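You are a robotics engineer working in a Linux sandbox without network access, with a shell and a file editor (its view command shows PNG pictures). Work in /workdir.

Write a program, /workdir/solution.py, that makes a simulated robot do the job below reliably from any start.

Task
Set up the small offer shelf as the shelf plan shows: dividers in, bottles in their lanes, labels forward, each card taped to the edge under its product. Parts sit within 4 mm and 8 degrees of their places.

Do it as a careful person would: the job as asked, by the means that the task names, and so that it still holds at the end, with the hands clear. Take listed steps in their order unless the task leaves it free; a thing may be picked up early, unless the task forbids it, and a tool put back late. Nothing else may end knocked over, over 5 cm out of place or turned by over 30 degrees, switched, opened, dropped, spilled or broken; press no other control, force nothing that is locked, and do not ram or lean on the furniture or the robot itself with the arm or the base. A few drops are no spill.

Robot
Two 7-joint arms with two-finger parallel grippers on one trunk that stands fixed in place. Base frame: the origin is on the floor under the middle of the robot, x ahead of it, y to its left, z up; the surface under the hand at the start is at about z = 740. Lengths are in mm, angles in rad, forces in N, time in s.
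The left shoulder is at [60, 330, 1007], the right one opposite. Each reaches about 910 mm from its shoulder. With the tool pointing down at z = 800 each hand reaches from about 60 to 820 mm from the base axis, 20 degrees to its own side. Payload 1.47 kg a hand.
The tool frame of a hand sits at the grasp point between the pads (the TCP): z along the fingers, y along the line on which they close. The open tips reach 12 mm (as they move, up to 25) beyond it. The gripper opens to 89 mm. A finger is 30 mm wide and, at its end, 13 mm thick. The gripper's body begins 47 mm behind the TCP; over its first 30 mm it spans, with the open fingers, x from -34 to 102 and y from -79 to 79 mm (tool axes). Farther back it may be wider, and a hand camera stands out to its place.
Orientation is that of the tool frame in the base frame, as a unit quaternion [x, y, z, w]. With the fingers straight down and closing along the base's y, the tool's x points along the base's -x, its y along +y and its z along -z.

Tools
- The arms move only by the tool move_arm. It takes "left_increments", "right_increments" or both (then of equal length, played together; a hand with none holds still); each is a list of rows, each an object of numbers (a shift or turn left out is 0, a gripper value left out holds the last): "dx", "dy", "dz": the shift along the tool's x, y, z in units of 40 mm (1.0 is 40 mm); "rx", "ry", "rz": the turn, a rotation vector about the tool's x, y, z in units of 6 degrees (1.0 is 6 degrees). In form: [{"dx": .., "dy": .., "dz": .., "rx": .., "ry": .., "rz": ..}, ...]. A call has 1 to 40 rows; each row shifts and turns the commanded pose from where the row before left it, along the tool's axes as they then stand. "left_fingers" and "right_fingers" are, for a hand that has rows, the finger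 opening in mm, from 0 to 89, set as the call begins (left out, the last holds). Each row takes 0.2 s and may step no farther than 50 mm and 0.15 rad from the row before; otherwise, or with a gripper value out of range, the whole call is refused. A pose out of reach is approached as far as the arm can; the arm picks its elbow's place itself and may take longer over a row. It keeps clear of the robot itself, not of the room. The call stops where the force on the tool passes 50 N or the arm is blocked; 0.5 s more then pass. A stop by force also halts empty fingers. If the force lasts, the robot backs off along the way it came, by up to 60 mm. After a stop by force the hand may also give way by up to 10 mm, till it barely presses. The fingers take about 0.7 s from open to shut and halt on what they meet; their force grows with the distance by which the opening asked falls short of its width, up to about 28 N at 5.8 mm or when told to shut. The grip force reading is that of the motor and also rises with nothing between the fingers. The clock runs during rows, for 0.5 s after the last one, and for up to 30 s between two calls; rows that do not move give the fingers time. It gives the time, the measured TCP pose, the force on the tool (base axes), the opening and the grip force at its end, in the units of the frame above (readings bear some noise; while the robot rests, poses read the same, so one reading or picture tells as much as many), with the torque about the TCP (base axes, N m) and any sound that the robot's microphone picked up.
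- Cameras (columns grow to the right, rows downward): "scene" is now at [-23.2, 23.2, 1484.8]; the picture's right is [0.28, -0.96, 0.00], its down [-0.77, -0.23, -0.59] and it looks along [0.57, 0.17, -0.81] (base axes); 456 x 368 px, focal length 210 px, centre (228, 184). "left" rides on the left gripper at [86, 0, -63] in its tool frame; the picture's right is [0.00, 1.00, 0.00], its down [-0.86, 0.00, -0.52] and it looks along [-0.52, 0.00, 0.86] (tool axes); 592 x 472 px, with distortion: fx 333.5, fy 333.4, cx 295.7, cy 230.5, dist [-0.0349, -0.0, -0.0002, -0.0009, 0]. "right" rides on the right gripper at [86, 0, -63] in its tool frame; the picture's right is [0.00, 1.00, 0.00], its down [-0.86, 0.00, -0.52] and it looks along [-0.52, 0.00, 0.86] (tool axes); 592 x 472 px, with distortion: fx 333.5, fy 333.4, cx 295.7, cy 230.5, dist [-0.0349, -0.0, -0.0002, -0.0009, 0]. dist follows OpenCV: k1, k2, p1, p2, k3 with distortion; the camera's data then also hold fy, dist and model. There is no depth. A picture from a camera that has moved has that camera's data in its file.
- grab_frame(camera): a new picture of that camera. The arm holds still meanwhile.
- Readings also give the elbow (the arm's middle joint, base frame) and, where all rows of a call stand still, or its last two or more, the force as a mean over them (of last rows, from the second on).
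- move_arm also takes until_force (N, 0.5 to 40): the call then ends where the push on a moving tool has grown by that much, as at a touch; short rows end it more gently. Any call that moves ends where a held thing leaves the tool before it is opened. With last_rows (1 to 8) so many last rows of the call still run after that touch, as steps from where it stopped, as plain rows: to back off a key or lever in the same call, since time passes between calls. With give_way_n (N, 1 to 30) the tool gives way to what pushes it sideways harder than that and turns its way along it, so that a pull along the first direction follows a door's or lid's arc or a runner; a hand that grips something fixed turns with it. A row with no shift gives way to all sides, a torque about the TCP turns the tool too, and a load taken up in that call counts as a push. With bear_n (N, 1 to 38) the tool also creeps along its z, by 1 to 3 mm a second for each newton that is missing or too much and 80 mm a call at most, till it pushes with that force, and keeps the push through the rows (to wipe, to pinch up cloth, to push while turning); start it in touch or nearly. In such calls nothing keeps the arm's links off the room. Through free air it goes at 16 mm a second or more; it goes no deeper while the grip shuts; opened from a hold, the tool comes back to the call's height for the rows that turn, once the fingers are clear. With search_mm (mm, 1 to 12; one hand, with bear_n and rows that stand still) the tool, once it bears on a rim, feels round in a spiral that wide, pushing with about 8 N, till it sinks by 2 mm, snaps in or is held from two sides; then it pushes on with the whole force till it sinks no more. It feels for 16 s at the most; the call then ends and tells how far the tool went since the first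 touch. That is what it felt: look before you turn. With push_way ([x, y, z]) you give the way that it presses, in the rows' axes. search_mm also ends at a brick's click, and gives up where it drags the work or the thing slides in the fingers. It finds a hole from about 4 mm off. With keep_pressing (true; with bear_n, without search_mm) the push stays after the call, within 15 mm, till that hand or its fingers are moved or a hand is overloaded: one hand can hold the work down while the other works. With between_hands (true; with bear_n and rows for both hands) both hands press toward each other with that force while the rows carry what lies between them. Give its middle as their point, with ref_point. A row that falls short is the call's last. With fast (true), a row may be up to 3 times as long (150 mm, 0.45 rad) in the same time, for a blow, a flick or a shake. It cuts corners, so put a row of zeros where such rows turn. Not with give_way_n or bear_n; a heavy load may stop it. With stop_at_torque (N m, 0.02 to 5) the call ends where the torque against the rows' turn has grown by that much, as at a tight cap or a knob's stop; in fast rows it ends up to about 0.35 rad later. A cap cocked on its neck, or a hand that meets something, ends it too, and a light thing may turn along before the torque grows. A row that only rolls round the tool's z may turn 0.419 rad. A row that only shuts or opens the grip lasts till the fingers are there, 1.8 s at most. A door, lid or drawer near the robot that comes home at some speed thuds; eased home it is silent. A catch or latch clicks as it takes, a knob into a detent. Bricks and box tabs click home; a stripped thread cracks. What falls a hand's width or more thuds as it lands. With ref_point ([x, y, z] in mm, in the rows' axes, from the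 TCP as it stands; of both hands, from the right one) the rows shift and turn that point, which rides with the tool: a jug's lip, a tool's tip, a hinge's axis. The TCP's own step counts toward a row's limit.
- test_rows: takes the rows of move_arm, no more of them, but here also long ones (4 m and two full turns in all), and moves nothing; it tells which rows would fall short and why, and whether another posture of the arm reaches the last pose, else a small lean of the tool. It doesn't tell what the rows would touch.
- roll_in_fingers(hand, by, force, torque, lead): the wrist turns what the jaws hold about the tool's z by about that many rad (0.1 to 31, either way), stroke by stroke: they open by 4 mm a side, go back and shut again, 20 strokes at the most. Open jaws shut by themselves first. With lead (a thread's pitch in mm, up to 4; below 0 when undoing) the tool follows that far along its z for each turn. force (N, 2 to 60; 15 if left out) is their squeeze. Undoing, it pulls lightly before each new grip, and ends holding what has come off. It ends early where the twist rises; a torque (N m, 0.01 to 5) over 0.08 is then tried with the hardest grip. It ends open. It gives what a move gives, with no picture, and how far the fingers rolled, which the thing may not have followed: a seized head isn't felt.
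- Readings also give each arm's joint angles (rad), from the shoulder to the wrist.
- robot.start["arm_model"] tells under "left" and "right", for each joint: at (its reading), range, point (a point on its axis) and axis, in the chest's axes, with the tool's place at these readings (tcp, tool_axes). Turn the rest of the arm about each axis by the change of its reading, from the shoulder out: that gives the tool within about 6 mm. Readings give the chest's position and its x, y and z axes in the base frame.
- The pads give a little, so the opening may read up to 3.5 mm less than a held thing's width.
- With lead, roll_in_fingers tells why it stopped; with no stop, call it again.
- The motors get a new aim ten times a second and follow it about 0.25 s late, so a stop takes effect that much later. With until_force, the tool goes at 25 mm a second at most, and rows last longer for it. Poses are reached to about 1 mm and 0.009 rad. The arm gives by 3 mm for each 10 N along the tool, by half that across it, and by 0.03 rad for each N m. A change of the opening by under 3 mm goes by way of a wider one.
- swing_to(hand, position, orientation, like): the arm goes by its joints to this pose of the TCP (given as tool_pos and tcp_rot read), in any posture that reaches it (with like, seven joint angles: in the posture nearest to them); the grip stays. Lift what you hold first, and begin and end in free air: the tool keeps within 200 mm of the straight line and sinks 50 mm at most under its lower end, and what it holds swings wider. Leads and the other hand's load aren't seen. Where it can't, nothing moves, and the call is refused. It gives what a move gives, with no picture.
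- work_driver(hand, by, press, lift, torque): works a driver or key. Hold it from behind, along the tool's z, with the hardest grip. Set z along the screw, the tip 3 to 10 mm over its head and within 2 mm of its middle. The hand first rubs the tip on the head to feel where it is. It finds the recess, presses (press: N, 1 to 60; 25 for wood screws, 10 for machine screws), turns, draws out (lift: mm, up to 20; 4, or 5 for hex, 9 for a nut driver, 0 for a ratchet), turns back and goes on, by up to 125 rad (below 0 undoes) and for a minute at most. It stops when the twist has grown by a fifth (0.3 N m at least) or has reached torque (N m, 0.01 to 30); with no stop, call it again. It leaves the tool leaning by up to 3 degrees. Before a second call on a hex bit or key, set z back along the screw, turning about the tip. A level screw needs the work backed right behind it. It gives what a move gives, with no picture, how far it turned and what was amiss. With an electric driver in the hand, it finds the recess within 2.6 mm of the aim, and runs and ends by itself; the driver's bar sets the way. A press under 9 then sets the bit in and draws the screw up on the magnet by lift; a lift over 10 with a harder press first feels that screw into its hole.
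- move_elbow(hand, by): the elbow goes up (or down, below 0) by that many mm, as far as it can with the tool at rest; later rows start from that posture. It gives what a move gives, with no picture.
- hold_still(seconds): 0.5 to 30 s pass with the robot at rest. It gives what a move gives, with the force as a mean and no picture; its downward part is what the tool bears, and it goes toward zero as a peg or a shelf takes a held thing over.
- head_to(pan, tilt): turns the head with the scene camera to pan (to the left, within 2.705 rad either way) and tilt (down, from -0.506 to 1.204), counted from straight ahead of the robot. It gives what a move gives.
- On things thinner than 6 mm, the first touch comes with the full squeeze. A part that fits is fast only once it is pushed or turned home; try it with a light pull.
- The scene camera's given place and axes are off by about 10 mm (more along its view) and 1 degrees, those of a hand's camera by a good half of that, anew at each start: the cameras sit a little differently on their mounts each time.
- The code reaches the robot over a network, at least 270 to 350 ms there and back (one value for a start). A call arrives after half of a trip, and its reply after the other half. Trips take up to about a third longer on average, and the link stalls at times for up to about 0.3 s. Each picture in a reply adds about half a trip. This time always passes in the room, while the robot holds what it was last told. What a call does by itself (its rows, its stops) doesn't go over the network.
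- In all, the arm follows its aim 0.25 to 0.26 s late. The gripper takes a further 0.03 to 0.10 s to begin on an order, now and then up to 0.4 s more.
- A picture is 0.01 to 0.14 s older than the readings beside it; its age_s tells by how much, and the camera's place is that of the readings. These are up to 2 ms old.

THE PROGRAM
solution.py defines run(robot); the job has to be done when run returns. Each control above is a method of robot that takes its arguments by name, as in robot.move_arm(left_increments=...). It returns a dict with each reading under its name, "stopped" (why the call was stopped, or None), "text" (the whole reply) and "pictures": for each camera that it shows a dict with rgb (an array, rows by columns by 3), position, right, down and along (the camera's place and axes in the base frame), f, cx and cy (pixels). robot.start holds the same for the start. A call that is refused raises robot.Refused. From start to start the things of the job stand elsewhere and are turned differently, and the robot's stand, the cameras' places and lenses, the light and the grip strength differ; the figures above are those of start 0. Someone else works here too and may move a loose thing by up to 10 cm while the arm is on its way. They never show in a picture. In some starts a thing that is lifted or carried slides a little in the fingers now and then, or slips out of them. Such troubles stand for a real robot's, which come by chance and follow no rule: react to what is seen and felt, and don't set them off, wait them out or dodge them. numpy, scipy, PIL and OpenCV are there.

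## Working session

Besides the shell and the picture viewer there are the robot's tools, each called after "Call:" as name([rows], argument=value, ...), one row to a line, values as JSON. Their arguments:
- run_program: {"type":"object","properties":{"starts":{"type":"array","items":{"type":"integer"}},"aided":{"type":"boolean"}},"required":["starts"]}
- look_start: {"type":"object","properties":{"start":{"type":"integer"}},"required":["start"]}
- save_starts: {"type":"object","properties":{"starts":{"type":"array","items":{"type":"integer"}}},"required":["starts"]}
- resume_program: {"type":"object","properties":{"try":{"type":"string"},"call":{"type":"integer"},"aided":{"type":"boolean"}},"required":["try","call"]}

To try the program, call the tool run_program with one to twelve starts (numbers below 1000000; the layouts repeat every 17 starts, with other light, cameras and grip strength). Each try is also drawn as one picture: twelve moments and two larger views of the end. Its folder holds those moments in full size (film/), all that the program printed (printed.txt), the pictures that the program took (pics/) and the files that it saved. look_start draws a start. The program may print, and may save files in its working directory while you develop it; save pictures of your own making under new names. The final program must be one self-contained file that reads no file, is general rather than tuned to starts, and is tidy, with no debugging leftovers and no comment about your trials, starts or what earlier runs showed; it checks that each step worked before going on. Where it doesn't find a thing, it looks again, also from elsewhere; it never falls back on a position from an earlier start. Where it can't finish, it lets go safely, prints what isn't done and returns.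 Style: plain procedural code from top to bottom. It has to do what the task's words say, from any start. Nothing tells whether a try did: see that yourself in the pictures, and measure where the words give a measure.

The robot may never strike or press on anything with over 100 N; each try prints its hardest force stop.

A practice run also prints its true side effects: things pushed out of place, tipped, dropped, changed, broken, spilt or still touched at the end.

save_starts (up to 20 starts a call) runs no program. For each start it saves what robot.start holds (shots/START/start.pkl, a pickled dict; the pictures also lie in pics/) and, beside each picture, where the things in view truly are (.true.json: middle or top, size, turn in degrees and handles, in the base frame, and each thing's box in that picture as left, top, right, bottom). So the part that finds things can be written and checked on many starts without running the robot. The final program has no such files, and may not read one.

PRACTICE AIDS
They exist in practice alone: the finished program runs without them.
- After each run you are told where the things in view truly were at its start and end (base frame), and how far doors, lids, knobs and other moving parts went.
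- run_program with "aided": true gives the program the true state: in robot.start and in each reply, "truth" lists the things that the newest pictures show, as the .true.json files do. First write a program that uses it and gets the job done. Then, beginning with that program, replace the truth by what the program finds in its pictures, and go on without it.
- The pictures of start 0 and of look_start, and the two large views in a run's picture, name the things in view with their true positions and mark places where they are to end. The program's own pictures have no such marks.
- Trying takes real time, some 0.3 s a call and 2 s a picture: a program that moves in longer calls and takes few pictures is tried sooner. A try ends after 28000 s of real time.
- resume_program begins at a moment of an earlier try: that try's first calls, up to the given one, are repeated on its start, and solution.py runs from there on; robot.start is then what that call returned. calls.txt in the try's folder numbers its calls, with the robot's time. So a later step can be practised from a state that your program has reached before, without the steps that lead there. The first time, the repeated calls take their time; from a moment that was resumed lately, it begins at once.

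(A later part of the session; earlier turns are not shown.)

```bash
cd /workdir; cat src/h_plan.py
```

```text
# ---------------------------------------------------------------- choosing a hand and a grasp

LIFT = {"bottle": 28.0, "divider": 45.0, "card": 28.0}
BOTTLE_DEPTHS = (121.0, 77.0)


def slot_place(index):
    return world.shelf @ upright(SLOT_X, PITCH * (2 - index), 43.0, np.pi / 2)


def bottle_place(lane, x):
    return world.shelf @ shift(x, PITCH * (1.5 - lane), 0)


def card_place(lane):
    return world.shelf @ shift(-0.8, PITCH * (1.5 - lane), 6.8)


def grasp_at(pads, width, cost, play=24.0, felt=8.0, skew=0.0):
    """A grasp from the pose of the pads' middle, whose z points back along the fingers.

    The fingers open by play beyond the width; the last felt mm of their tips find their room by touch.
    They come to a card turned by skew about its top edge, and set it square to themselves as they shut.
    """
    return SimpleNamespace(pose=pads @ shift(0, 0, 13) @ DOWN, width=width, cost=cost, play=play, felt=felt, skew=skew)


def face_grasps(offsets=(0,), leans=range(-40, 41, 10), depth=23):
    """Grasps on a divider's faces over its top edge."""
    return [grasp_at(shift(0, y, 12 * abs(lean) - depth) @ turn(0, 0, spin) @ turn(0, lean, 0), 5,
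                     abs(lean) / 2 + abs(y) / 100 + (23 - depth) / 20, play=12 + depth / 2)
            for y in offsets for spin in (np.pi / 2, -np.pi / 2) for lean in np.radians(leans)]


def corner_grasps():
    """Grasps on a divider's faces over a top corner."""
    return [grasp_at(shift(0, end * 46, -12) @ turn(-end * lean, 0, 0) @ turn(0, 0, spin), 5, 0.7 + (20 - play) / 40, play)
            for end in (-1, 1) for lean in np.radians((40, 55, 68)) for spin in (np.pi / 2, -np.pi / 2) for play in (20.0, 12.0)]


def grasps(thing, many):
    """The usual ways to grip a thing, or many more for one that is hemmed in."""
    if thing.kind == "card":
        return [grasp_at(shift(0, y, 6.8) @ turn(0, 0, spin), 0.9, (23 - play) / 20 + abs(y) / 30 - 4 * skew, play, skew=skew)
                for y in ((0, -15, 15, -24, 24, -32, 32) if many else (0,)) for play in (23.0, 11.0)
                for skew in (0, -0.08, -0.16, -0.25, -0.35)[:5 if many else 3] for spin in (np.pi / 2, -np.pi / 2)]
    if thing.kind == "divider":
        return face_grasps((0, -20, 20, -38, 38)) + face_grasps((0, -25, 25), (0, -15, 15), 3) + corner_grasps() if many else face_grasps()
    options = [grasp_at(shift(0, 0, 143 + 4 * abs(lean)) @ turn(0, 0, spin) @ turn(0, lean, 0) @ shift(x, 0, 0), 27,
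                        abs(lean) / 2 + 0.15 * abs(np.sin(spin)) + abs(x) / 10, felt=3.0)
               for x in ((0, -6, 6) if many and stands(thing.pose) else (0,)) for spin in np.radians(range(0, 360, 15))
               for lean in np.radians((0, -10, -20, -30, -40, -48, 10, 20, 30))]
    if not stands(thing.pose):
        options += [grasp_at(shift(0, 0, z) @ turn(0, 0, spin) @ turn(0, lean, 0) @ shift(0, 0, 2 + 8.5 * abs(np.cos(lean))), width,
                             0.3 + abs(z - 75) / 40 + (20 - play) / 20, play, felt=3.0)
                    for z in ((80, 55, 30, 100) if many else (80,)) for play in ((20.0, 11.0) if many else (20.0,))
                    for spin, width in ((0, 54), (np.pi, 54), (np.pi / 2, 36.6), (-np.pi / 2, 36.6))
                    for lean in np.radians((-35, -45, -55, -70, -90, -110, 35, 45, 55, 70, 90, 110))]
    return options


def odd_grasps(many):
    """Grasps on a fallen divider that do not serve to set it into a slot: across its edges, or from an end or its foot."""
    across = [grasp_at(shift(0, y, -27.5) @ turn(0, face * np.pi / 2, 0) @ turn(0, 0, spin) @ turn(0, lean, 0)
                       @ shift(0, 0, 7.5 + 12 * abs(lean)), 55, (38 - abs(y)) / 20 + (16 - play) / 10 + 4 * abs(lean), play, felt=9.0)
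              for y in ((-38, 38, -20, 20, 0) if many else (-38, 38)) for play in ((16.0, 9.0) if many else (16.0,))
              for lean in ((0, -0.25, 0.25) if many else (0,)) for face in (-1, 1) for spin in (np.pi / 2, -np.pi / 2)]
    return across + [grasp_at(shift(0, end * 40, -30) @ turn(-end * angle, 0, 0) @ turn(0, 0, spin), 5, 0.3)
                     for end in (-1, 1) for angle in np.radians((75, 100, 125, 145, 180)) for spin in (np.pi / 2, -np.pi / 2)]


def entry(thing, place, room):
    """Where a carried thing waits, and is looked at, before it goes straight into its place."""
    if thing.kind != "bottle":
        return place @ shift(-12, 0, 85) if thing.kind == "card" else shift(0, 0, 58) @ place
    before = shift(*world.shelf[:3, :3] @ (30 - apply(inverse(world.shelf), place[:3, 3])[0], 0, 55)) @ place
    free = gaps(carried(thing_balls(thing), [before]), room).min() > 5
    return before if free and over_deck(place[:3, 3]) else shift(0, 0, 28) @ place


def way_out(thing, place):
    """The level shift that takes a thing from under the shelf or its rail before it is lifted; a rack's slots are open-ended."""
    middle = apply(place, MIDDLE[thing.kind])
    aboard = over_deck(middle) and middle[2] > world.shelf[2, 3]
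    if aboard and stands(place):
        return np.zeros(3)
    axes = [place[:3, 1]] if thing.kind == "divider" and stands(place) else world.shelf[:3, :2].T
    ways = (side * length * axis for length in (0, 5, 10, 15, 22, 32, 45, 70, 100) for axis in axes for side in (-1, 1))
    balls, shelf = thing_balls(thing, place), as_room([box(world.shelf, (145 * aboard, -POST_HALF, -200), (151, POST_HALF, 200))])
    return next((way for way in ways if gaps(balls + (*way, 0), shelf).min() > 7), np.zeros(3))


def lift_off(thing, place):
    """The move that takes a thing clear of what it stands on or in."""
    return shift(*way_out(thing, place) + (0, 0, LIFT[thing.kind]))


def reach_for(hand, thing, place, grasp):
    """The tool's pose on a thing; a standing divider has play enough for a slight lean toward the shoulder."""
    pose = place @ turn(0, grasp.skew, 0) @ grasp.pose
    leaned = within_reach(hand, pose, (0, 0, 30), (0, 1, 2, 3, 4), 640) if thing.kind == "divider" and stands(place) else None
    return pose if leaned is None else leaned


def effort(hand, thing, place, grasp, room, taking):
    """How hard it is to take or leave a thing there with that grasp; infinite where it cannot be done."""
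    pose = reach_for(hand, thing, place, grasp) if taking else place @ grasp.pose
    if pose[2, 2] > -0.3 or stretch(hand, pose) > 644:
        return np.inf
    moved = lift_off(thing, place) @ pose if taking else entry(thing, place, room) @ grasp.pose
    poses = [pose, pose @ shift(0, 0, -35), moved]
    poses += [shift(*(moved - pose)[:2, 3] * part, 2) @ pose for part in (0.3, 0.6, 1) if taking and distance(pose, moved) > LIFT[thing.kind] + 0.1]
    longest = max(stretch(hand, each) for each in poses)
    balls = hand_balls(grasp.width + (grasp.play if taking else 12))
    balls[:, 2] = np.minimum(balls[:, 2], 18 - grasp.felt)
    gap = gaps(carried(balls, poses), room).min()
    joints = easy_joints(hand, pose) if gap > 3 and longest < 644 else None
    if joints is None or gaps(link_balls(hand, joints), room).min() < 20:
        return np.inf
    snags = sum(distance(pose, snag) < 10 and angle_between(pose, snag) < 0.25 for snag in world.snags)
    strain = max(longest - 610, 0) / 50 + max(abs(joints[6]) - 2, 0) + 0.2 * abs(joints[4]) + 3 * max(0.3 - joints[5], 0)
    return strain + max(12 - gap, 0) / 15 + 2 * snags


def costs_at(thing, place, options, taking):
    """What each of the options, a hand with a grasp, costs at the place; infinite where it does not work."""
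    room = obstacles(thing)
    return np.array([effort(hand, thing, place, grasp, room, taking) + grasp.cost for hand, grasp in options])


def stopovers(thing, near):
    """Free places where a thing can be set down to be taken anew."""
    yaws = [turn(0, 0, yaw) for yaw in np.radians(range(0, 360, 30))]
    if thing.kind == "card":
        places = [card_place(world.lanes.index(thing.product)) @ shift(0, 0, 4)]
    elif thing.kind == "divider":
        spots = [slot_place(index) for index in (2, 1, 3, 0, 4)] + [slot_place(index) @ shift(0, 0, 12) for index in (1.5, 2.5, 0.5, 3.5)]
        places = [spot @ yaw for spot in spots for yaw in yaws[::6]]
    else:
        spots = grid(range(-150, 151, 50), range(-150, 151, 50), (TABLE_Z,)) + (*near[:2], 0)
        spots = [spot for spot in spots if over_table(spot, -10)]
        spots = [shift(*spot) for spot in sorted(spots, key=lambda spot: np.linalg.norm(spot - near))]
        places = [spot @ yaw for spot in [bottle_place(lane, 45) for lane in (1, 2, 0, 3)] + spots[:12] for yaw in yaws]
        if not stands(thing.pose):
            height = 18.3 if abs(thing.pose[2, 0]) > 0.7 else 27.0
            lying = upright(0, 0, height, 0) @ turn(0, np.pi / 2, 0) @ turn(0, 0, (height > 20) * np.pi / 2) @ shift(0, 0, -76)
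            places += [spot @ yaw @ lying @ over for spot in spots for yaw in yaws for over in yaws[::6]]
    room, balls = obstacles(thing), thing_balls(thing)
    return [place for place in places if gaps(carried(balls, [shift(0, 0, 25) @ place]), room).min() > 12 * (thing.kind != "card")]


def plan_move(thing, goal, many=False):
    """The next legs toward the goal, best first, as (cost, hand, grasp, place): straight there or to a stopover."""
    options = list(itertools.product(HANDS, grasps(thing, many)))
    taking = costs_at(thing, thing.pose, options, True)
    legs = []
    for end in [goal, goal @ turn(0, 0, np.pi)][:1 + (thing.kind == "divider")]:
        leaving = costs_at(thing, end, options, False)
        legs += [(cost, *option, end) for cost, option in zip(taking + leaving, options) if cost < np.inf]
    first, second = ([i for i in np.argsort(costs)[:40] if costs[i] < np.inf] for costs in (taking, leaving))
    if thing.kind != "card" and first and second and min([leg[0] for leg in legs], default=9) > 2:
        for place in stopovers(thing, middle_of(thing)):
            down = taking[first] + costs_at(thing, place, [options[i] for i in first], False)
            if down.min() < np.inf and stands(place):
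                up = (leaving[second] + costs_at(thing, place, [options[i] for i in second], True)).min()
                wobbly = thing.kind == "divider" and place[2, 3] > goal[2, 3] + 5
                legs += [(1.5 + 4 * wobbly + down.min() + up, *options[first[down.argmin()]], place)] * int(up < np.inf)
            elif down.min() < np.inf and not any(stands(leg[3]) for leg in legs):
                leaned = [option for option in options if option[1].width > 30 and option[1].pose[2, 2] < -0.4]
                up = costs_at(thing, place, leaned, True).min()
                legs += [(6 + down.min() + up, *options[first[down.argmin()]], place)] * int(up < np.inf)
            if len(legs) > 40:
                break
    if thing.kind == "divider" and not stands(thing.pose):
        inserting = {options[i][0] for i in second}
        options = list(itertools.product(HANDS, odd_grasps(many)))
        costs = costs_at(thing, thing.pose, options, True) + [4 + 3 * (OTHER[hand] not in inserting) for hand, _ in options]
        legs += [(cost, *option, None) for cost, option in zip(costs, options) if cost < np.inf]
    return sorted(legs, key=lambda leg: leg[0])


def fall_hazard(bottle):
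    """A measure of what the bottle's fall from given points would do: by its height, and by what it would fall on or behind."""
    others = np.array([middle_of(thing) for thing in world.things
                       if thing is not bottle and thing.pose is not None and thing.kind != "divider"]).reshape(-1, 3)
    to_shelf = inverse(world.shelf)

    def hazard(points):
        x, y, z = apply(to_shelf, points).T
        height = z + DECK_HEIGHT * ((x < 20) | (x > 135) | (np.abs(y) > 225) | (z < 0))
        nearness = np.clip(1.6 - np.linalg.norm(points[:, None, :2] - others[:, :2], axis=2) / 80, 0, 1)
        below = np.clip((points[:, None, 2] - others[:, 2]) / 80 + 0.3, 0, 1)
        return 1 + np.maximum(height - 30, 0) / 30 * (1 + ((x > 135) & (np.abs(y) < 270))) + 10 * (nearness * below).sum(1)

    return hazard


def low_way(hand, bottle, grasp, start, goal, joints, balls, room):
    """Poses that carry a bottle low over the table, round the other things, and up only beside the deck; or None."""
    arm, foot, hazard = other_arm(hand), inverse(grasp.pose)[:3, 3], fall_hazard(bottle)
    steps = grid(range(-405, 406, 15), range(-405, 406, 15), (0,))
    steps = steps[np.argsort(np.linalg.norm(steps, axis=1))]
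    poses, spots, end = placed_at(steps, [start]), apply(start, foot) + steps, apply(goal, foot)
    gap = np.concatenate([gaps(carried(balls, part), room, arm).min(1) for part in np.array_split(poses, 20)])
    free = gap >= np.minimum(14, 0.8 * gap[0] + 0.1 * np.maximum(np.linalg.norm(steps, axis=1) - 60, 0))
    free &= [stretch(hand, pose) < max(635, stretch(hand, start) + 1) for pose in poses]
    free &= [over_table(spot, 15) for spot in spots]
    free[0] = True
    poses, spots, tree = poses[free], spots[free], KDTree(steps[free])
    lengths, before = dijkstra(tree.sparse_distance_matrix(tree, 22.0), indices=0, return_predecessors=True)
    raised = np.column_stack([spots[:, :2], np.full(len(spots), end[2])])
    aboard = apply(world.shelf, np.clip(apply(inverse(world.shelf), raised), (25, -220, 0), (75, 220, 200)))
    costs = lengths + sum(np.linalg.norm(last - first, axis=1) * np.mean([hazard(part) for part in np.linspace(first, last, 8)], 0)
                          for first, last in itertools.pairwise([spots, raised, aboard, np.broadcast_to(end, spots.shape)]))
    ranked = [index for index in np.argsort(costs)[:240] if costs[index] < np.inf]
    for index in dict.fromkeys([*ranked[:32:8], 0, *ranked[60::60]]):
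        way = [index]
        while before[way[0]] > 0:
            way.insert(0, before[way[0]])
        track = follow(hand, poses[way], joints)
        if track and (index == 0 or gaps(np.array([link_balls(hand, q) for q in track]), room, arm).min() > 15):
            onward = route(hand, poses[index], goal, track[-1], balls, room, 20.0, hazard, foot)
            if onward is not None:
                return list(poses[way]) + onward
    return None


def carry_way(hand, thing, grasp, start, joints, place):
    """Poses that take the thing in that grasp from the start to its place's entry, or None."""
    room, foot = obstacles(thing), inverse(grasp.pose)[:3, 3]
    balls = np.vstack([hand_balls(grasp.width), thing_balls(thing, inverse(grasp.pose))])
    goal = entry(thing, place, room) @ grasp.pose
    if thing.kind == "bottle" and over_deck(place[:3, 3]) and apply(start, foot)[2] < world.shelf[2, 3]:
        return low_way(hand, thing, grasp, start, goal, joints, balls, room)
    return route(hand, start, goal, joints, balls, room, 20.0)


def can_carry(hand, thing, grasp, place):
    """Whether there is a free way from taking the thing to its place's entry."""
    start = lift_off(thing, thing.pose) @ reach_for(hand, thing, thing.pose, grasp)
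    joints = easy_joints(hand, start)
    return joints is not None and carry_way(hand, thing, grasp, start, joints, place) is not None


def laid_flat(thing, spot):
    """The pose of a fallen thing if it lay flat, with its middle over the spot."""
    axis = int(thing.kind == "bottle" and abs(thing.pose[2, 1]) > abs(thing.pose[2, 0]))
    up = thing.pose[:3, axis] * np.copysign(1, thing.pose[2, axis])
    pose = turn(*Rotation.align_vectors([(0, 0, 1)], [up])[0].as_rotvec()) @ thing.pose
    height = ground_under(spot) + boxes_of(thing, pose)[0][1][axis]
    return shift(*(*spot[:2], height) - apply(pose, MIDDLE[thing.kind])) @ pose


def slides(thing):
    """Level shifts along which a fallen thing is free to slide, first those after which it is easiest to grip."""
    room, middle, found = obstacles(thing), middle_of(thing), []
    options = list(itertools.product(HANDS, odd_grasps(False) if thing.kind == "divider" else grasps(thing, False)))
    balls = thing_balls(thing, shift(0, 0, 2.5) @ thing.pose)
    for length, angle in itertools.product((30, 55, 85, 120), np.radians(range(0, 360, 15))):
        way = length * np.array([np.cos(angle), np.sin(angle), 0])
        buried = (gaps(carried(balls, placed_at(np.linspace(0, way, length // 4), [np.eye(4)])), room) <= 0).sum(1)
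        flat = laid_flat(thing, middle + way)
        if (buried.max() == buried[0] and over_table(middle + way, 45) and over_deck(middle + way) == (middle[2] > world.shelf[2, 3])
                and gaps(thing_balls(thing, shift(0, 0, 6) @ flat), room).min() > 2):
            headroom = gaps(np.append(apply(flat, MIDDLE[thing.kind]) + (0, 0, 90), 0), room)
            found.append((min(costs_at(thing, flat, options, True).min(), 5) - headroom / 40 + length / 100, way))
    return [way for _, way in sorted(found, key=lambda each: each[0])]


def drags(thing):
    """Ways to slide a fallen thing under the shut fingertips, best first: the hand, its pose at the touch, and the shift."""
    room, middle, tips = obstacles(thing), middle_of(thing), hand_balls(0)
    tips[:, 2] = np.minimum(tips[:, 2], 12)
    spots = grid((0,), (0, -22, 22, -40, 40), (-27.5, -14, -41)) if thing.kind == "divider" else grid((0,), (0,), (60, 35, 90))
    spots = apply(thing.pose, spots) + (0, 0, laid_flat(thing, middle)[2] @ (*MIDDLE[thing.kind], 1) - ground_under(middle))
    leans = [np.zeros(3)] + [size * np.array([np.cos(way), np.sin(way), 0]) for size in (0.35, 0.7) for way in np.arange(8) * np.pi / 4]
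    tools = [(np.linalg.norm(lean), turn(*lean) @ turn(0, 0, spin) @ DOWN @ shift(0, 0, -25 - 14 * np.linalg.norm(lean)))
             for lean in leans for spin in np.radians(range(0, 360, 30))]
    touches = [(lean, spot - middle, shift(*spot) @ tool) for spot in spots for lean, tool in tools]
    touches = [each for each in touches if gaps(carried(tips, [each[2], each[2] @ shift(0, 0, -35)]), room).min() > 3
               and all(distance(each[2], snag) > 10 or angle_between(each[2], snag) > 0.25 for snag in world.snags)]
    for way in slides(thing)[:24]:
        sunk = laid_flat(thing, middle + way)[2] @ (*MIDDLE[thing.kind], 1) - middle[2]
        moves = placed_at(np.vstack([np.linspace(0, way, 6), way + (0, 0, sunk)]), [np.eye(4)])
        for _, _, pose in sorted(touches, key=lambda each: 2 * each[0] + np.linalg.norm(each[1]) / 30 - each[1] @ unit(way) / 40):
            if gaps(carried(tips, moves @ pose), room).min() > 3:
                hand = next((hand for hand in hands_by_nearness(middle)
                             if all(easy_joints(hand, each) is not None for each in moves[[0, -1]] @ pose)), None)
                if hand is not None:
                    yield hand, pose, way
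                    break


def meetings(hand, goal):
    """Poses in the air at which the other hand can take a held divider by its top edge, each with that grasp."""
    thing, held, other, room = world.load[hand], world.grasp[hand], OTHER[hand], obstacles()
    ends = [(goal, 0), (goal @ turn(0, 0, np.pi), 0)] + [(place, 3) for place in stopovers(thing, goal[:3, 3])]
    holding, ranked = carried(hand_balls(held.width + 12), [held.pose])[0], []
    for grasp in face_grasps((0, -16, 16, -30, 30, -39, 39), (0, -20, 20, -35, 35)):
        taking = carried(hand_balls(grasp.width + grasp.play), [grasp.pose, grasp.pose @ shift(0, 0, -30)]).reshape(-1, 4)
        apart = (np.linalg.norm(taking[:, None, :3] - holding[:, :3], axis=2) - taking[:, None, 3] - holding[:, 3]).min()
        if apart > 5 and held.pose[:3, 2] @ grasp.pose[:3, 2] > -0.4:
            onward = min(effort(other, thing, end, grasp, room, False) + extra for end, extra in ends)
            ranked += [(grasp.cost + onward + max(14 - apart, 0) / 15, grasp)] * int(onward < np.inf)
    for _, grasp in sorted(ranked, key=lambda each: each[0]):
        down, found = unit(held.pose[:3, 2] + grasp.pose[:3, 2]), []
        level = turn(*Rotation.align_vectors([(0, 0, -1)], [down])[0].as_rotvec()) @ shift(0, 0, 27.5)
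        for spot, yaw in itertools.product(grid((340, 420), (-120, 0, 120), (960, 1060)), np.radians(range(0, 360, 20))):
            place = upright(*spot, yaw) @ level
            tools = place @ held.pose, place @ grasp.pose
            if SIDE[hand] * (tools[1] - tools[0])[1, 2] > 0.7 * np.linalg.norm((tools[1] - tools[0])[:3, 2]):
                joints = [easy_joints(*pair, 0.3) for pair in zip((hand, other), tools)]
                if all(each is not None for each in joints) and gaps(carried(hand_balls(40), tools), room).min() > 40:
                    found.append((sum(abs(q[4]) / 3 + max(abs(q[6]) - 2, 0) for q in joints) + spot[2] / 500, place))
        for _, place in sorted(found, key=lambda each: each[0])[:3]:
            yield place, grasp
```

```bash
cd /workdir; cat src/i_handle.py src/j_job.py; cat dev/tail_log.py
```

```text
# ---------------------------------------------------------------- taking things

def name_of(thing):
    return "divider" if thing.kind == "divider" else f"{thing.product} {thing.kind}"


def holds(hand):
    width = world.grasp[hand].width
    return max(width - 4.5, 0.45 * width) <= world.reading[hand + "_width"] <= 1.05 * width + 1.5


def check_hold(hand):
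    if not holds(hand):
        raise RuntimeError(f"the {name_of(world.load[hand])} is not between the fingers")


def is_pinch(thing, grasp):
    return thing.kind == "divider" and grasp.width > 50


def load_pose(hand):
    return pose_of(hand) @ inverse(world.grasp[hand].pose)


def backed_off(hand, pose):
    """The pose drawn back along the fingers, as far as the arm reaches."""
    poses = [pose @ shift(0, 0, -back) for back in (60, 50, 42, 35)]
    return next((each for each in poses if stretch(hand, each) < 642), poses[-1])


def grip(hand, thing, grasp, goal, place):
    """Goes in along the fingers and shuts them on the thing at the place; the pads centre it and set it square to themselves."""
    world.snags.append(goal)
    near = goal @ shift(0, 0, -min(12 if thing.kind == "card" else 42, distance(world.aim[hand], goal)))
    must(glide(hand, near))
    settle(hand, near, 1.5)
    if is_pinch(thing, grasp):
        if glide(hand, goal @ shift(0, 0, 5), 2.0, until_force=3):
            must(glide(hand, world.aim[hand] @ shift(0, 0, -3.5)))
    else:
        stopped = glide(hand, goal, 5.0, until_force=5)
        short = apply(inverse(pose_of(hand)), goal[:3, 3])[2]
        must(stopped if short > {"card": 1, "bottle": 4, "divider": 9}[thing.kind] else None)
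        settle(hand, goal @ shift(0, 0, min(-short - 1.2, 0)) if stopped else goal, 0.7 if thing.kind == "card" else 1.0)
    set_fingers(hand, 0)
    off = inverse(place @ grasp.pose) @ pose_of(hand)
    gripped = grasp.pose @ shift(off[0, 3], 0, off[2, 3]) @ turn(0, rotation_vector(off)[1], 0)
    world.load[hand], world.grasp[hand] = thing, SimpleNamespace(**{**vars(grasp), "pose": gripped})
    thing.views = []
    check_hold(hand)
    world.snags.pop()


def take(hand, thing, grasp):
    """Grips the thing and lifts it clear of what it stands on or in; a card gripped askew is first drawn upright."""
    travel(hand, backed_off(hand, reach_for(hand, thing, thing.pose, grasp)), grasp.width + grasp.play)
    confirm(thing, [photograph(hand)])
    grip(hand, thing, grasp, reach_for(hand, thing, thing.pose, grasp), thing.pose)
    if grasp.skew:
        must(glide(hand, shift(0, 0, 5) @ thing.pose @ shift(-12, 0, 0) @ grasp.pose, 1.5))
    elif way_out(thing, thing.pose).any():
        must(nudge(hand, way_out(thing, thing.pose) + (0, 0, 2), 3.0))
    must(nudge(hand, (0, 0, LIFT[thing.kind]), 8.0))
    check_hold(hand)


def drag(thing):
    """Slides a fallen thing that cannot be gripped out into the open, where it is looked for anew. False if it cannot."""
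    for hand, pose, way in itertools.islice(drags(thing), 6):
        park(OTHER[hand])
        if way_to(hand, backed_off(hand, pose), 0) is not None:
            break
    else:
        return False
    note("drag", hand, pose[:3, 3], pose[:3, 2], way)
    travel(hand, backed_off(hand, pose), 0)
    world.snags.append(pose)
    must(glide(hand, pose @ shift(0, 0, -20)))
    if glide(hand, pose @ shift(0, 0, 12), 2.0, until_force=3):
        nudge(hand, way, 3.0, bear_n=5, push_way=(-pose[2, :3]).tolist())
        world.aim[hand] = pose_of(hand)
    lose(thing, middle_of(thing) + way)
    rise(hand)
    return True


def inspect_load(hand, views):
    """Finds from the views how the thing sits in the fingers now; gives how far it has slid, in mm."""
    thing, guess = world.load[hand], load_pose(hand)
    pinched = is_pinch(thing, world.grasp[hand])
    pads = pose_of(hand) @ shift(0, 0, 20 if pinched else 13)
    slack = np.array([20, 0.7, 20, 0.3, 0.3, 0.3] if thing.kind == "bottle" else [20, 0.7, 20, 0.01, 0.5, 0.01])
    if thing.kind != "bottle" and len(views) < 2 and not pinched:
        return 0.0
    fast = refine(thing, views, guess, slack / 20, pads)
    spins = (0, 0.2, -0.2) if thing.kind == "bottle" else (0,)
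    fit = best_fit(thing, views, [guess @ turn(0, 0, spin) for spin in spins], slack, pads, lead=0.04)
    if fit.share < 0.7:
        slips = grid((0,), 0.15 * np.arange(-11, 12)) if pinched else grid((0, 8, 16, 25), (0, 0.15, -0.15, 0.35, -0.35, 0.6, -0.6))
        slid = [guess] + [shift(0, 0, -down) @ pads @ turn(0, swung, 0) @ inverse(pads) @ guess for down, swung in slips]
        fit = best_fit(thing, views, slid, slack, pads, lead=0.08)
    note("load", thing, fit, guess)
    if fit.share < 0.45 or fit.expected.sum() < 50 or (len(views) < 2 and fit.share < fast.share + 0.05):
        return 0.0
    world.grasp[hand].pose = inverse(fit.pose) @ pose_of(hand)
    return distance(guess, fit.pose) + 50 * angle_between(guess, fit.pose)


def hand_over(hand, goal):
    """Passes a divider that was picked up askew to the other hand, which grips it by the top edge."""
    thing, other = world.load[hand], OTHER[hand]
    inspect_load(hand, [photograph(hand)])
    for _ in range(3):
        park(other)
        ways = ((way_to(hand, place @ world.grasp[hand].pose), grasp) for place, grasp in itertools.islice(meetings(hand, goal), 12))
        poses, grasp = next((way for way in ways if way[0] is not None), (None, None))
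        if poses is None:
            break
        must(play(hand, poses, rest=3))
        check_hold(hand)
        travel(other, backed_off(other, load_pose(hand) @ grasp.pose), grasp.width + grasp.play)
        if inspect_load(hand, [photograph(hand), photograph(other)]) < 15:
            grip(other, thing, grasp, load_pose(hand) @ grasp.pose, load_pose(hand))
            release(hand)
            return other
    raise RuntimeError("the hands find no way to meet")


# ---------------------------------------------------------------- leaving things

def release(hand):
    set_fingers(hand, world.grasp[hand].width + 12)
    world.load[hand] = None
    must(glide(hand, backed_off(hand, world.aim[hand]), 12.0))


def stand_bottle(hand, place, watch):
    """Lowers the bottle until it stands, and again with a correction if it is not then in its place."""
    for tolerance in (2.2, 2.6, 6.0):
        above = shift(0, 0, min(load_pose(hand)[2, 3] - place[2, 3], 24)) @ place @ world.grasp[hand].pose
        must(glide(hand, above))
        settle(hand, above, 0.9)
        if not nudge(hand, (0, 0, place[2, 3] + 6 - load_pose(hand)[2, 3]), 4.0, until_force=2.5):
            nudge(hand, (0, 0, -12), 1.0, until_force=2.5)
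        check_hold(hand)
        inspect_load(hand, watch())
        miss = load_pose(hand)[:3, 3] - place[:3, 3]
        if np.linalg.norm(miss * (1, 1, 0.5)) < tolerance and angle_between(load_pose(hand), place) < 0.025 * tolerance:
            return
        must(nudge(hand, (0, 0, 10)))
    raise RuntimeError("the bottle does not come to stand in its place")


def insert_divider(hand, place, watch):
    """Lowers the divider into its slot, feeling for it a little to each side if it meets the deck."""
    glide(hand, shift(0, 0, 18) @ place @ world.grasp[hand].pose, 5.0, until_force=5)
    for across, along in ((0, 0), (0, 1.5), (0, -1.5), (1.2, 0), (-1.2, 0), (0, 3), (0, -3)):
        check_hold(hand)
        inspect_load(hand, watch())
        seated = place @ world.grasp[hand].pose
        above = shift(*place[:3, :3] @ (across, along, 15)) @ seated
        must(glide(hand, above, 8.0))
        settle(hand, above, 0.6)
        nudge(hand, (0, 0, -19), 1.5, until_force=5)
        check_hold(hand)
        if pose_of(hand)[2, 3] - seated[2, 3] < 4:
            return
        must(nudge(hand, (0, 0, 5)))
    raise RuntimeError("the divider does not go into its slot")


def stick_card(hand, place, watch):
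    """Brings the card's tape against the shelf's edge and presses it flat there."""
    for height in (14, 4, 4):
        above = place @ shift(-6, 0, height) @ world.grasp[hand].pose
        must(glide(hand, above, 8.0))
        settle(hand, above, 1.0)
        check_hold(hand)
        if inspect_load(hand, watch()) < 3 and height < 5:
            break
    before = place @ shift(-5, 0, 0) @ world.grasp[hand].pose
    tips = apply(before, grid((-15, 15), (0,), (25.1,)))[:, 2].min()
    before = shift(0, 0, max(world.shelf[2, 3] + 1.2 - tips, 0)) @ before
    settle(hand, before, 0.6)
    inward = place[:3, 0]
    if not nudge(hand, 11 * inward, 1.0, until_force=5):
        raise RuntimeError("the card does not meet the shelf's edge")
    if (pose_of(hand)[:3, 3] - before[:3, 3]) @ inward < 2:
        world.grasp[hand].pose = shift(0, 0, 1.5) @ world.grasp[hand].pose
        raise RuntimeError("the card is held off the shelf's edge")
    must(nudge(hand, 2.5 * inward, 1.0, rest=3))
    for _ in range(3):
        twist = world.reading[hand + "_torque"][2]
        note("press", world.reading[hand + "_contact_force"], twist)
        if abs(twist) < 0.12:
            break
        must(glide(hand, world.aim[hand] @ turn(0, 0, -np.clip(0.04 * twist, -0.02, 0.02)), rest=3))
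    must(nudge(hand, -1.5 * inward, 1.0))


def set_down(hand, place):
    """Carries the held thing to the place and lets it go there, while the other hand's camera watches."""
    thing = world.load[hand]
    poses = carry_way(hand, thing, world.grasp[hand], world.aim[hand], joints_of(hand), place)
    if poses is None:
        travel(hand, entry(thing, place, obstacles()) @ world.grasp[hand].pose)
    else:
        must(play(hand, poses, rest=3))
    check_hold(hand)
    beside = look_at_face(OTHER[hand], thing, shift(0, 0, 25) @ place, 290.0)

    def watch():
        return [photograph(camera) for camera in (hand, OTHER[hand])[:1 + (beside is not None)]]

    slid = inspect_load(hand, [photograph(hand)] + [beside] * (beside is not None))
    if thing.kind == "bottle" and beside is not None and label_way(thing, load_pose(hand), beside) < 0:
        world.grasp[hand].pose = turn(0, 0, np.pi) @ world.grasp[hand].pose
        raise RuntimeError(f"the {name_of(thing)} shows its back")
    if slid > 8:
        if effort(hand, thing, place, world.grasp[hand], obstacles(), False) == np.inf:
            raise RuntimeError(f"the {name_of(thing)} has slid too far in the fingers")
        must(glide(hand, entry(thing, place, obstacles()) @ world.grasp[hand].pose, 8.0))
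    {"bottle": stand_bottle, "divider": insert_divider, "card": stick_card}[thing.kind](hand, place, watch)
    level = set_level(thing, load_pose(hand))
    thing.pose = load_pose(hand) if level is None else level
    release(hand)
    if thing.kind == "card":
        set_fingers(hand, 0)
        if holds(hand):
            world.load[hand] = thing
            raise RuntimeError(f"the {name_of(thing)} has stuck to a finger")
    confirm(thing, watch(), PLACED[thing.kind])


def retreat(hand):
    """Draws the hand back from whatever it has met."""
    if world.load[hand] is None:
        glide(hand, backed_off(hand, world.aim[hand]), 12.0)
        return
    if world.load[hand].kind == "card":
        nudge(hand, -8 * world.shelf[:3, 0], 2.0)
    nudge(hand, (0, 0, 25), 8.0)


def rise(hand):
    """Takes the empty hand back, and up above everything on the table."""
    retreat(hand)
    nudge(hand, (0, 0, np.clip(TABLE_Z + 300 - pose_of(hand)[2, 3], 0, 120)))


def lay_down(hand):
    """Takes the held thing over the roomiest spot that the hand gets to, turned as it was found, and lowers it until it touches."""
    thing = world.load[hand]
    spots = apply(world.shelf, grid(range(-125, 300, 50), range(-486, 400, 54), (0,)))
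    spots[:, 2] = ground_under(spots)
    roomy = gaps(np.pad(spots + (0, 0, 80), ((0, 0), (0, 1))), obstacles()) - np.linalg.norm(spots - pose_of(hand)[:3, 3], axis=1) / 20
    found = shift(*-middle_of(thing)) @ thing.pose
    found = shift(0, 0, 30 - thing_balls(thing, found)[:, 2].min()) @ found @ world.grasp[hand].pose
    goals = (upright(*spot, yaw) @ found for spot in spots[np.argsort(-roomy)] if over_table(spot, 0) for yaw in (0, 1.6, -1.6, 3.1))
    ways = (way_to(hand, goal) for goal in itertools.islice((goal for goal in goals if easy_joints(hand, goal) is not None), 8))
    play(hand, next(filter(None, ways), []))
    nudge(hand, (0, 0, TABLE_Z + 10 - pose_of(hand)[2, 3]), 4.0, until_force=3)


def deliver(hand, wanted):
    """Sets the held thing down in the wanted place or, where that fails, at a stopover."""
    thing, tries = world.load[hand], 0
    places = [wanted, wanted @ turn(0, 0, np.pi)] * 2 if thing.kind == "divider" else [wanted] * 2
    for place in places + stopovers(thing, load_pose(hand)[:3, 3]):
        if tries < 5 and effort(hand, thing, place, world.grasp[hand], obstacles(), False) < np.inf:
            try:
                return set_down(hand, place)
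            except RuntimeError as trouble:
                if world.load[hand] is None or not holds(hand):
                    raise
                report(trouble)
                retreat(hand)
                park(OTHER[hand])
                tries += 1
    raise RuntimeError(f"no place is found for the {name_of(thing)}")


def press_card(thing, hands):
    """Presses the tape home with the shut fingertips, in the middle and toward both ends."""
    inward, room = world.shelf[:3, 0], obstacles(thing)
    for hand, lean, side in itertools.product(hands, (0.42, 0.3, 0.2, 0.55), (-1, 1)):
        tip = turn(0, -lean, 0) @ turn(0, 0, side * np.pi / 2) @ DOWN @ shift(0, -12 * side, -24.5)
        readies = [thing.pose @ shift(-12, y, -23) @ tip for y in (0, 29, -29)]
        start = readies[0] @ shift(0, 0, -60)
        if (all(easy_joints(hand, pose, 0.3) is not None for pose in (start, *readies))
                and gaps(carried(hand_balls(0), [start, *readies]), room).min() > 4):
            park(OTHER[hand])
            if way_to(hand, start) is not None:
                break
    else:
        report(f"the tape of the {name_of(thing)} cannot be pressed home")
        return
    travel(hand, start, 0)
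    for ready in readies:
        must(glide(hand, ready, 12.0))
        if not nudge(hand, 32 * inward, 2.0, until_force=10):
            raise RuntimeError("the fingertips do not meet the card")
        must(glide(hand, ready, 6.0, rest=0))
    must(glide(hand, ready @ shift(0, 0, -70)))


# ---------------------------------------------------------------- the job

# How far a thing that was just set down, or is checked at the end, is expected to be from where it was left.
PLACED = {"bottle": np.array([10, 10, 0.4, 0.003, 0.003, 0.05]), "divider": np.array([1, 3, 5, 0.05, 0.03, 0.02]),
          "card": np.array([0.5, 10, 10, 0.2, 0.02, 0.02])}


def report(trouble):
    print(f"{world.reading['clock']:.0f} s: {trouble}")


def begin(robot):
    world.robot, world.reading = robot, robot.start
    load_arms(robot.start)
    world.aim = {hand: pose_of(hand) for hand in HANDS}
    world.opening = {hand: world.reading[hand + "_width"] for hand in HANDS}
    world.load, world.grasp = dict.fromkeys(HANDS), dict.fromkeys(HANDS)
    world.mount = {camera: np.zeros(6) for camera in (*HANDS, "scene")}
    world.shelf, world.plan, world.stands, world.unseen, world.snags, world.cast = None, None, [], [], [], {}
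    kinds = [("divider", None)] * 5 + [(kind, product) for kind in ("bottle", "bottle", "card") for product in PRODUCTS]
    world.things = [SimpleNamespace(kind=kind, product=product, searches=0, failures=0) for kind, product in kinds]
    for thing in world.things:
        lose(thing, np.array([450.0, {"divider": -350, "bottle": 300, "card": 0}[thing.kind], TABLE_Z]))


def lay_out():
    """Notes the places that the plan asks for, and the part of the table under the shelf and the plan."""
    places = [("divider", None, slot_place(index)) for index in range(5)]
    places += [("bottle", product, bottle_place(lane, x)) for x in BOTTLE_DEPTHS for lane, product in enumerate(world.lanes)]
    places += [("card", product, card_place(lane)) for lane, product in enumerate(world.lanes)]
    world.places = [SimpleNamespace(kind=kind, product=product, pose=pose, failures=0) for kind, product, pose in places]
    corners = [apply(pose, grid((0,), (-213, 213), (0,))) for pose in (world.shelf, world.plan)]
    world.table = cv2.convexHull(np.vstack(corners)[:, :2].astype(np.float32))


def sits(thing, place):
    if thing.pose is None or (thing.kind, thing.product) != (place.kind, place.product):
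        return False
    off = inverse(place.pose) @ thing.pose
    off = off @ turn(0, 0, np.pi) if thing.kind == "divider" and off[0, 0] < 0 else off
    return np.abs(apply(off, MIDDLE[thing.kind]) - MIDDLE[thing.kind]).max() < 3.2 and angle_between(off, np.eye(4)) < 0.1


def open_places():
    return [place for place in world.places if not any(sits(thing, place) for thing in world.things)]


def next_move():
    """The thing to move next and its place: dividers from left to right, then bottles from the back, then cards."""
    moves = []
    for place in [place for place in open_places() if place.failures < 6]:
        earlier = world.places[:next(i for i, each in enumerate(world.places) if each is place)]
        if moves and (place.kind == "divider" or place.kind != moves[0][2].kind):
            continue
        if place.kind == "bottle" and any(each is move[2] for each in earlier for move in moves if each.product == place.product):
            continue
        for thing in world.things:
            alike = thing.pose is not None and (thing.kind, thing.product) == (place.kind, place.product)
            if alike and not any(sits(thing, each) for each in earlier):
                x, y, z = apply(inverse(world.shelf), thing.pose[:3, 3])
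                if thing.kind == "divider":
                    rank = (min([leg[0] for leg in plan_move(thing, place.pose)], default=20)
                            + 3 * any(sits(thing, each) for each in world.places) - 30 * (z > -20 and not stands(thing.pose)))
                elif thing.kind == "bottle":
                    bars = place.pose[0, 3] < on_shelf(100, 0, 0)[0] and any(
                        each.kind == "bottle" and each.pose[1, 3] < place.pose[1, 3] - 50 for each in open_places())
                    rank = (15 * bars - 20 * (z > -50 or not stands(thing.pose)) - 5 * (x > 150 and y < 260)
                            + np.hypot(max(abs(x - 60) - 60, 0), max(abs(y) - DECK_HALF, 0)) / 100)
                else:
                    rank = -x / 100
                moves.append((rank + 25 * thing.failures, thing, place))
    return min(moves, key=lambda move: move[0], default=(0, None, None))[1:]


def choose_leg(thing, goal):
    """The best hand, grasp and end of the next leg for which there is a free way; None if there is none."""
    for many in (False, True):
        for _, hand, grasp, end in plan_move(thing, goal, many)[:8]:
            park(OTHER[hand])
            start = backed_off(hand, reach_for(hand, thing, thing.pose, grasp))
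            if way_to(hand, start, grasp.width + grasp.play) is not None and (end is None or can_carry(hand, thing, grasp, end)):
                return hand, grasp, end
    return None


def move_thing(thing, place):
    """Moves the thing one leg toward its place. False if no way is found."""
    if thing.kind != "divider" or not stands(thing.pose):
        study(thing)
    leg = choose_leg(thing, place.pose)
    if leg is None:
        return thing.kind != "card" and not stands(thing.pose) and drag(thing)
    hand, grasp, leg_end = leg
    take(hand, thing, grasp)
    if leg_end is None:
        hand, leg_end = hand_over(hand, place.pose), place.pose
        park(OTHER[hand])
    deliver(hand, leg_end)
    if thing.kind == "card" and sits(thing, place):
        press_card(thing, (hand, OTHER[hand]))
    return True


def recover(thing):
    """Empties the hands, setting down what they still hold, and draws them back; the thing is then looked for anew."""
    near = None if thing is None else middle_of(thing)
    for hand in sorted(HANDS, key=lambda hand: world.load[hand] is not None and holds(hand)):
        if world.load[hand] is not None:
            if holds(hand):
                lay_down(hand)
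            set_fingers(hand, world.grasp[hand].width + 12)
            world.load[hand], near = None, pose_of(hand)[:3, 3]
        if not is_parked(hand):
            rise(hand)
    if thing is not None:
        lose(thing, near)


def inspect_shelf():
    """Checks all the things on the shelf from the front and from above."""
    views = []
    for y in (110, -110):
        views += look_round(50, y, ((-250, 0, 190), (-10, 0, 380)))
    review(views, PLACED)
    for thing, view in itertools.product(world.things, views):
        if thing.kind == "bottle" and thing.pose is not None:
            read_label(thing, view)


def run(robot):
    begin(robot)
    inspected = False
    for turn_number in range(70):
        thing = place = None
        try:
            if world.plan is None:
                if turn_number == 2:
                    break
                views = survey_shelf()
                lay_out()
                survey_things(views)
            if lost_things():
                search(lost_things())
            thing, place = next_move()
            if thing is None and inspected:
                break
            inspected = thing is None
            if inspected:
                inspect_shelf()
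            elif not move_thing(thing, place):
                report(f"no way is found to move the {name_of(thing)}")
                thing.failures += 1
                place.failures += 1
        except RuntimeError as trouble:
            report(trouble)
            recover(thing)
            if place is not None:
                thing.failures += 0.1
                place.failures += 1
    for hand in HANDS:
        poses = way_to(hand, park_pose(hand))
        if poses is not None:
            play(hand, poses)
    missing = [name_of(each) for each in (world.things if world.plan is None else open_places())]
    print("Not done, out of place: " + ", ".join(missing) if missing else "The shelf is set up.")


# ---- development only
import pickle, time, copy
np.set_printoptions(precision=2, suppress=True, linewidth=170)
LOG = dict(n=0, truth=None, calls=0, focus=None)
def light(t): return SimpleNamespace(**{k: v for k, v in vars(t).items() if k != 'views'}, views=[])
def state():
    d = {k: v for k, v in vars(world).items() if k not in ('robot', 'reading', 'things', 'load', 'dbg', 'arm')}
    d['things'] = [light(t) for t in world.things]
    d['load'] = {h: next((l for l, t in zip(d['things'], world.things) if t is world.load[h]), None) for h in HANDS}
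    d['focus'] = next((l for l, t in zip(d['things'], world.things) if t is LOG['focus']), None)
    return d
def out(*a):
    with open('moves.txt', 'a') as o: print(*a, file=o)
def note(what, *a):
    if what in ('confirm', 'review', 'load'):
        t, f = a[:2]; ref = a[2] if what == 'load' else t.pose; e = inverse(ref) @ f.pose
        out('##', 'v%d' % LOG['n'], what, name_of(t), '%.2f' % f.share, f.agree, f.expected, 'd', e[:3, 3], np.degrees(rotation_vector(e)), 'mid', apply(f.pose, MIDDLE[t.kind]))
        if what == 'load' and (distance(ref, f.pose) > 4 or angle_between(ref, f.pose) > .07 or f.share < .5): print('  v%d load' % LOG['n'], name_of(t), '%.2f' % f.share, e[:3, 3].round(), np.degrees(rotation_vector(e)).round())
    else: out('##', what, *a)
_report = report
def report(trouble):
    print('%.0f s c%d v%d: %s' % (world.reading['clock'], LOG['calls'], LOG['n'], str(trouble)[:110])); out('## TROUBLE', trouble)
    pickle.dump(state(), open('s%03d.pkl' % LOG['calls'], 'wb'))
_move_thing = move_thing
def move_thing(thing, place):
    LOG['focus'] = thing; out('## MOVE', name_of(thing), apply(inverse(world.shelf), thing.pose[:3, 3]), '->', apply(inverse(world.shelf), place.pose[:3, 3]))
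    return _move_thing(thing, place)
_locate = locate
def locate(thing, views, anyhow):
    _locate(thing, views, anyhow); f = world.dbg
    out('## locate', 'v%d' % LOG['n'], name_of(thing), f and ('%.2f %.2f' % (f.share, f.likely)), thing.pose is not None and (middle_of(thing).round(1).tolist(), round(np.degrees(tilt_of(thing.pose)))))
    if anyhow or thing.pose is None: print('  v%d locate' % LOG['n'], name_of(thing), 'no' if thing.pose is None else (middle_of(thing).round().tolist(), round(np.degrees(tilt_of(thing.pose)))))
_survey_things = survey_things
def survey_things(views):
    _survey_things(views); pickle.dump(state(), open('survey.pkl', 'wb'))
    if globals().get('ONLY_SURVEY'): raise KeyError('survey only')
_begin = begin
def begin(robot):
    _begin(robot)
    if not globals().get('RESUME'): return
    r = pickle.load(open(RESUME, 'rb'))
    for k, v in r.items():
        if k not in ('picture', 'camera', 'truth', 'call', 'tag', 'reading', 'aim', 'opening', 'focus'): setattr(world, k, v)
    if any(v is not None for v in world.load.values()): recover(next(v for v in world.load.values() if v is not None))
class Spy:
    def __init__(self, robot):
        self._r = robot; self.start = robot.start; self.Refused = robot.Refused
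    def __getattr__(self, name):
        f = getattr(self._r, name)
        def call(**a):
            r = f(**a); LOG['calls'] += 1
            if name == 'grab_frame':
                LOG['n'] += 1; LOG['truth'] = r.get('truth')
                cam = a['camera']
                pic = dict(r['pictures'][cam]); pic['rgb'] = cv2.imencode('.png', pic['rgb'], [cv2.IMWRITE_PNG_COMPRESSION, 1])[1]
                import sys
                tag = []; fr = sys._getframe(1)
                while fr and len(tag) < 9: tag.append(fr.f_code.co_name); fr = fr.f_back
                pickle.dump(dict(state(), camera=cam, picture=pic, truth=r.get('truth'), call=LOG['calls'], tag=tag,
                                 reading={k: v for k, v in world.reading.items() if k not in ('pictures', 'truth', 'arm_model')}), open('v%03d.pkl' % LOG['n'], 'wb'))
                out(LOG['calls'], 'pic v%d' % LOG['n'], cam, tag[1:4])
            else:
                extra = [l for l in r['text'].split('\n') if not l.startswith(('left_', 'right_', 'clock', 'chest', 'head pan', 'left joints', 'right joints'))]
                for h in [h for h in HANDS if h + '_increments' in a or a.get('hand') == h]:
                    out(LOG['calls'], name, 't=%.1f' % r['clock'], h[0], len(a.get(h + '_increments', [])), np.array(r[h + '_tool_pos']), 'w', r[h + '_width'], 'F', r[h + '_contact_force'],
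                        'q', np.array(r[h + '_joint angles']).round(1).tolist(), r['stopped'] or '', extra or '')
            return r
        return call
_run = run
def run(robot):
    t = time.time(); c = time.process_time()
    try:
        _run(Spy(robot))
    except Exception as e:
        import traceback
        print('CRASH', repr(e)[:150], [(f.name, f.lineno) for f in traceback.extract_tb(e.__traceback__)][2:])
    finally:
        pickle.dump(state(), open('end.pkl', 'wb'))
        print('[dev] real %.0f s, cpu %.0f s, calls %d, pictures %d, clock %.0f' % (time.time() - t, time.process_time() - c, LOG['calls'], LOG['n'], world.reading['clock']))
```

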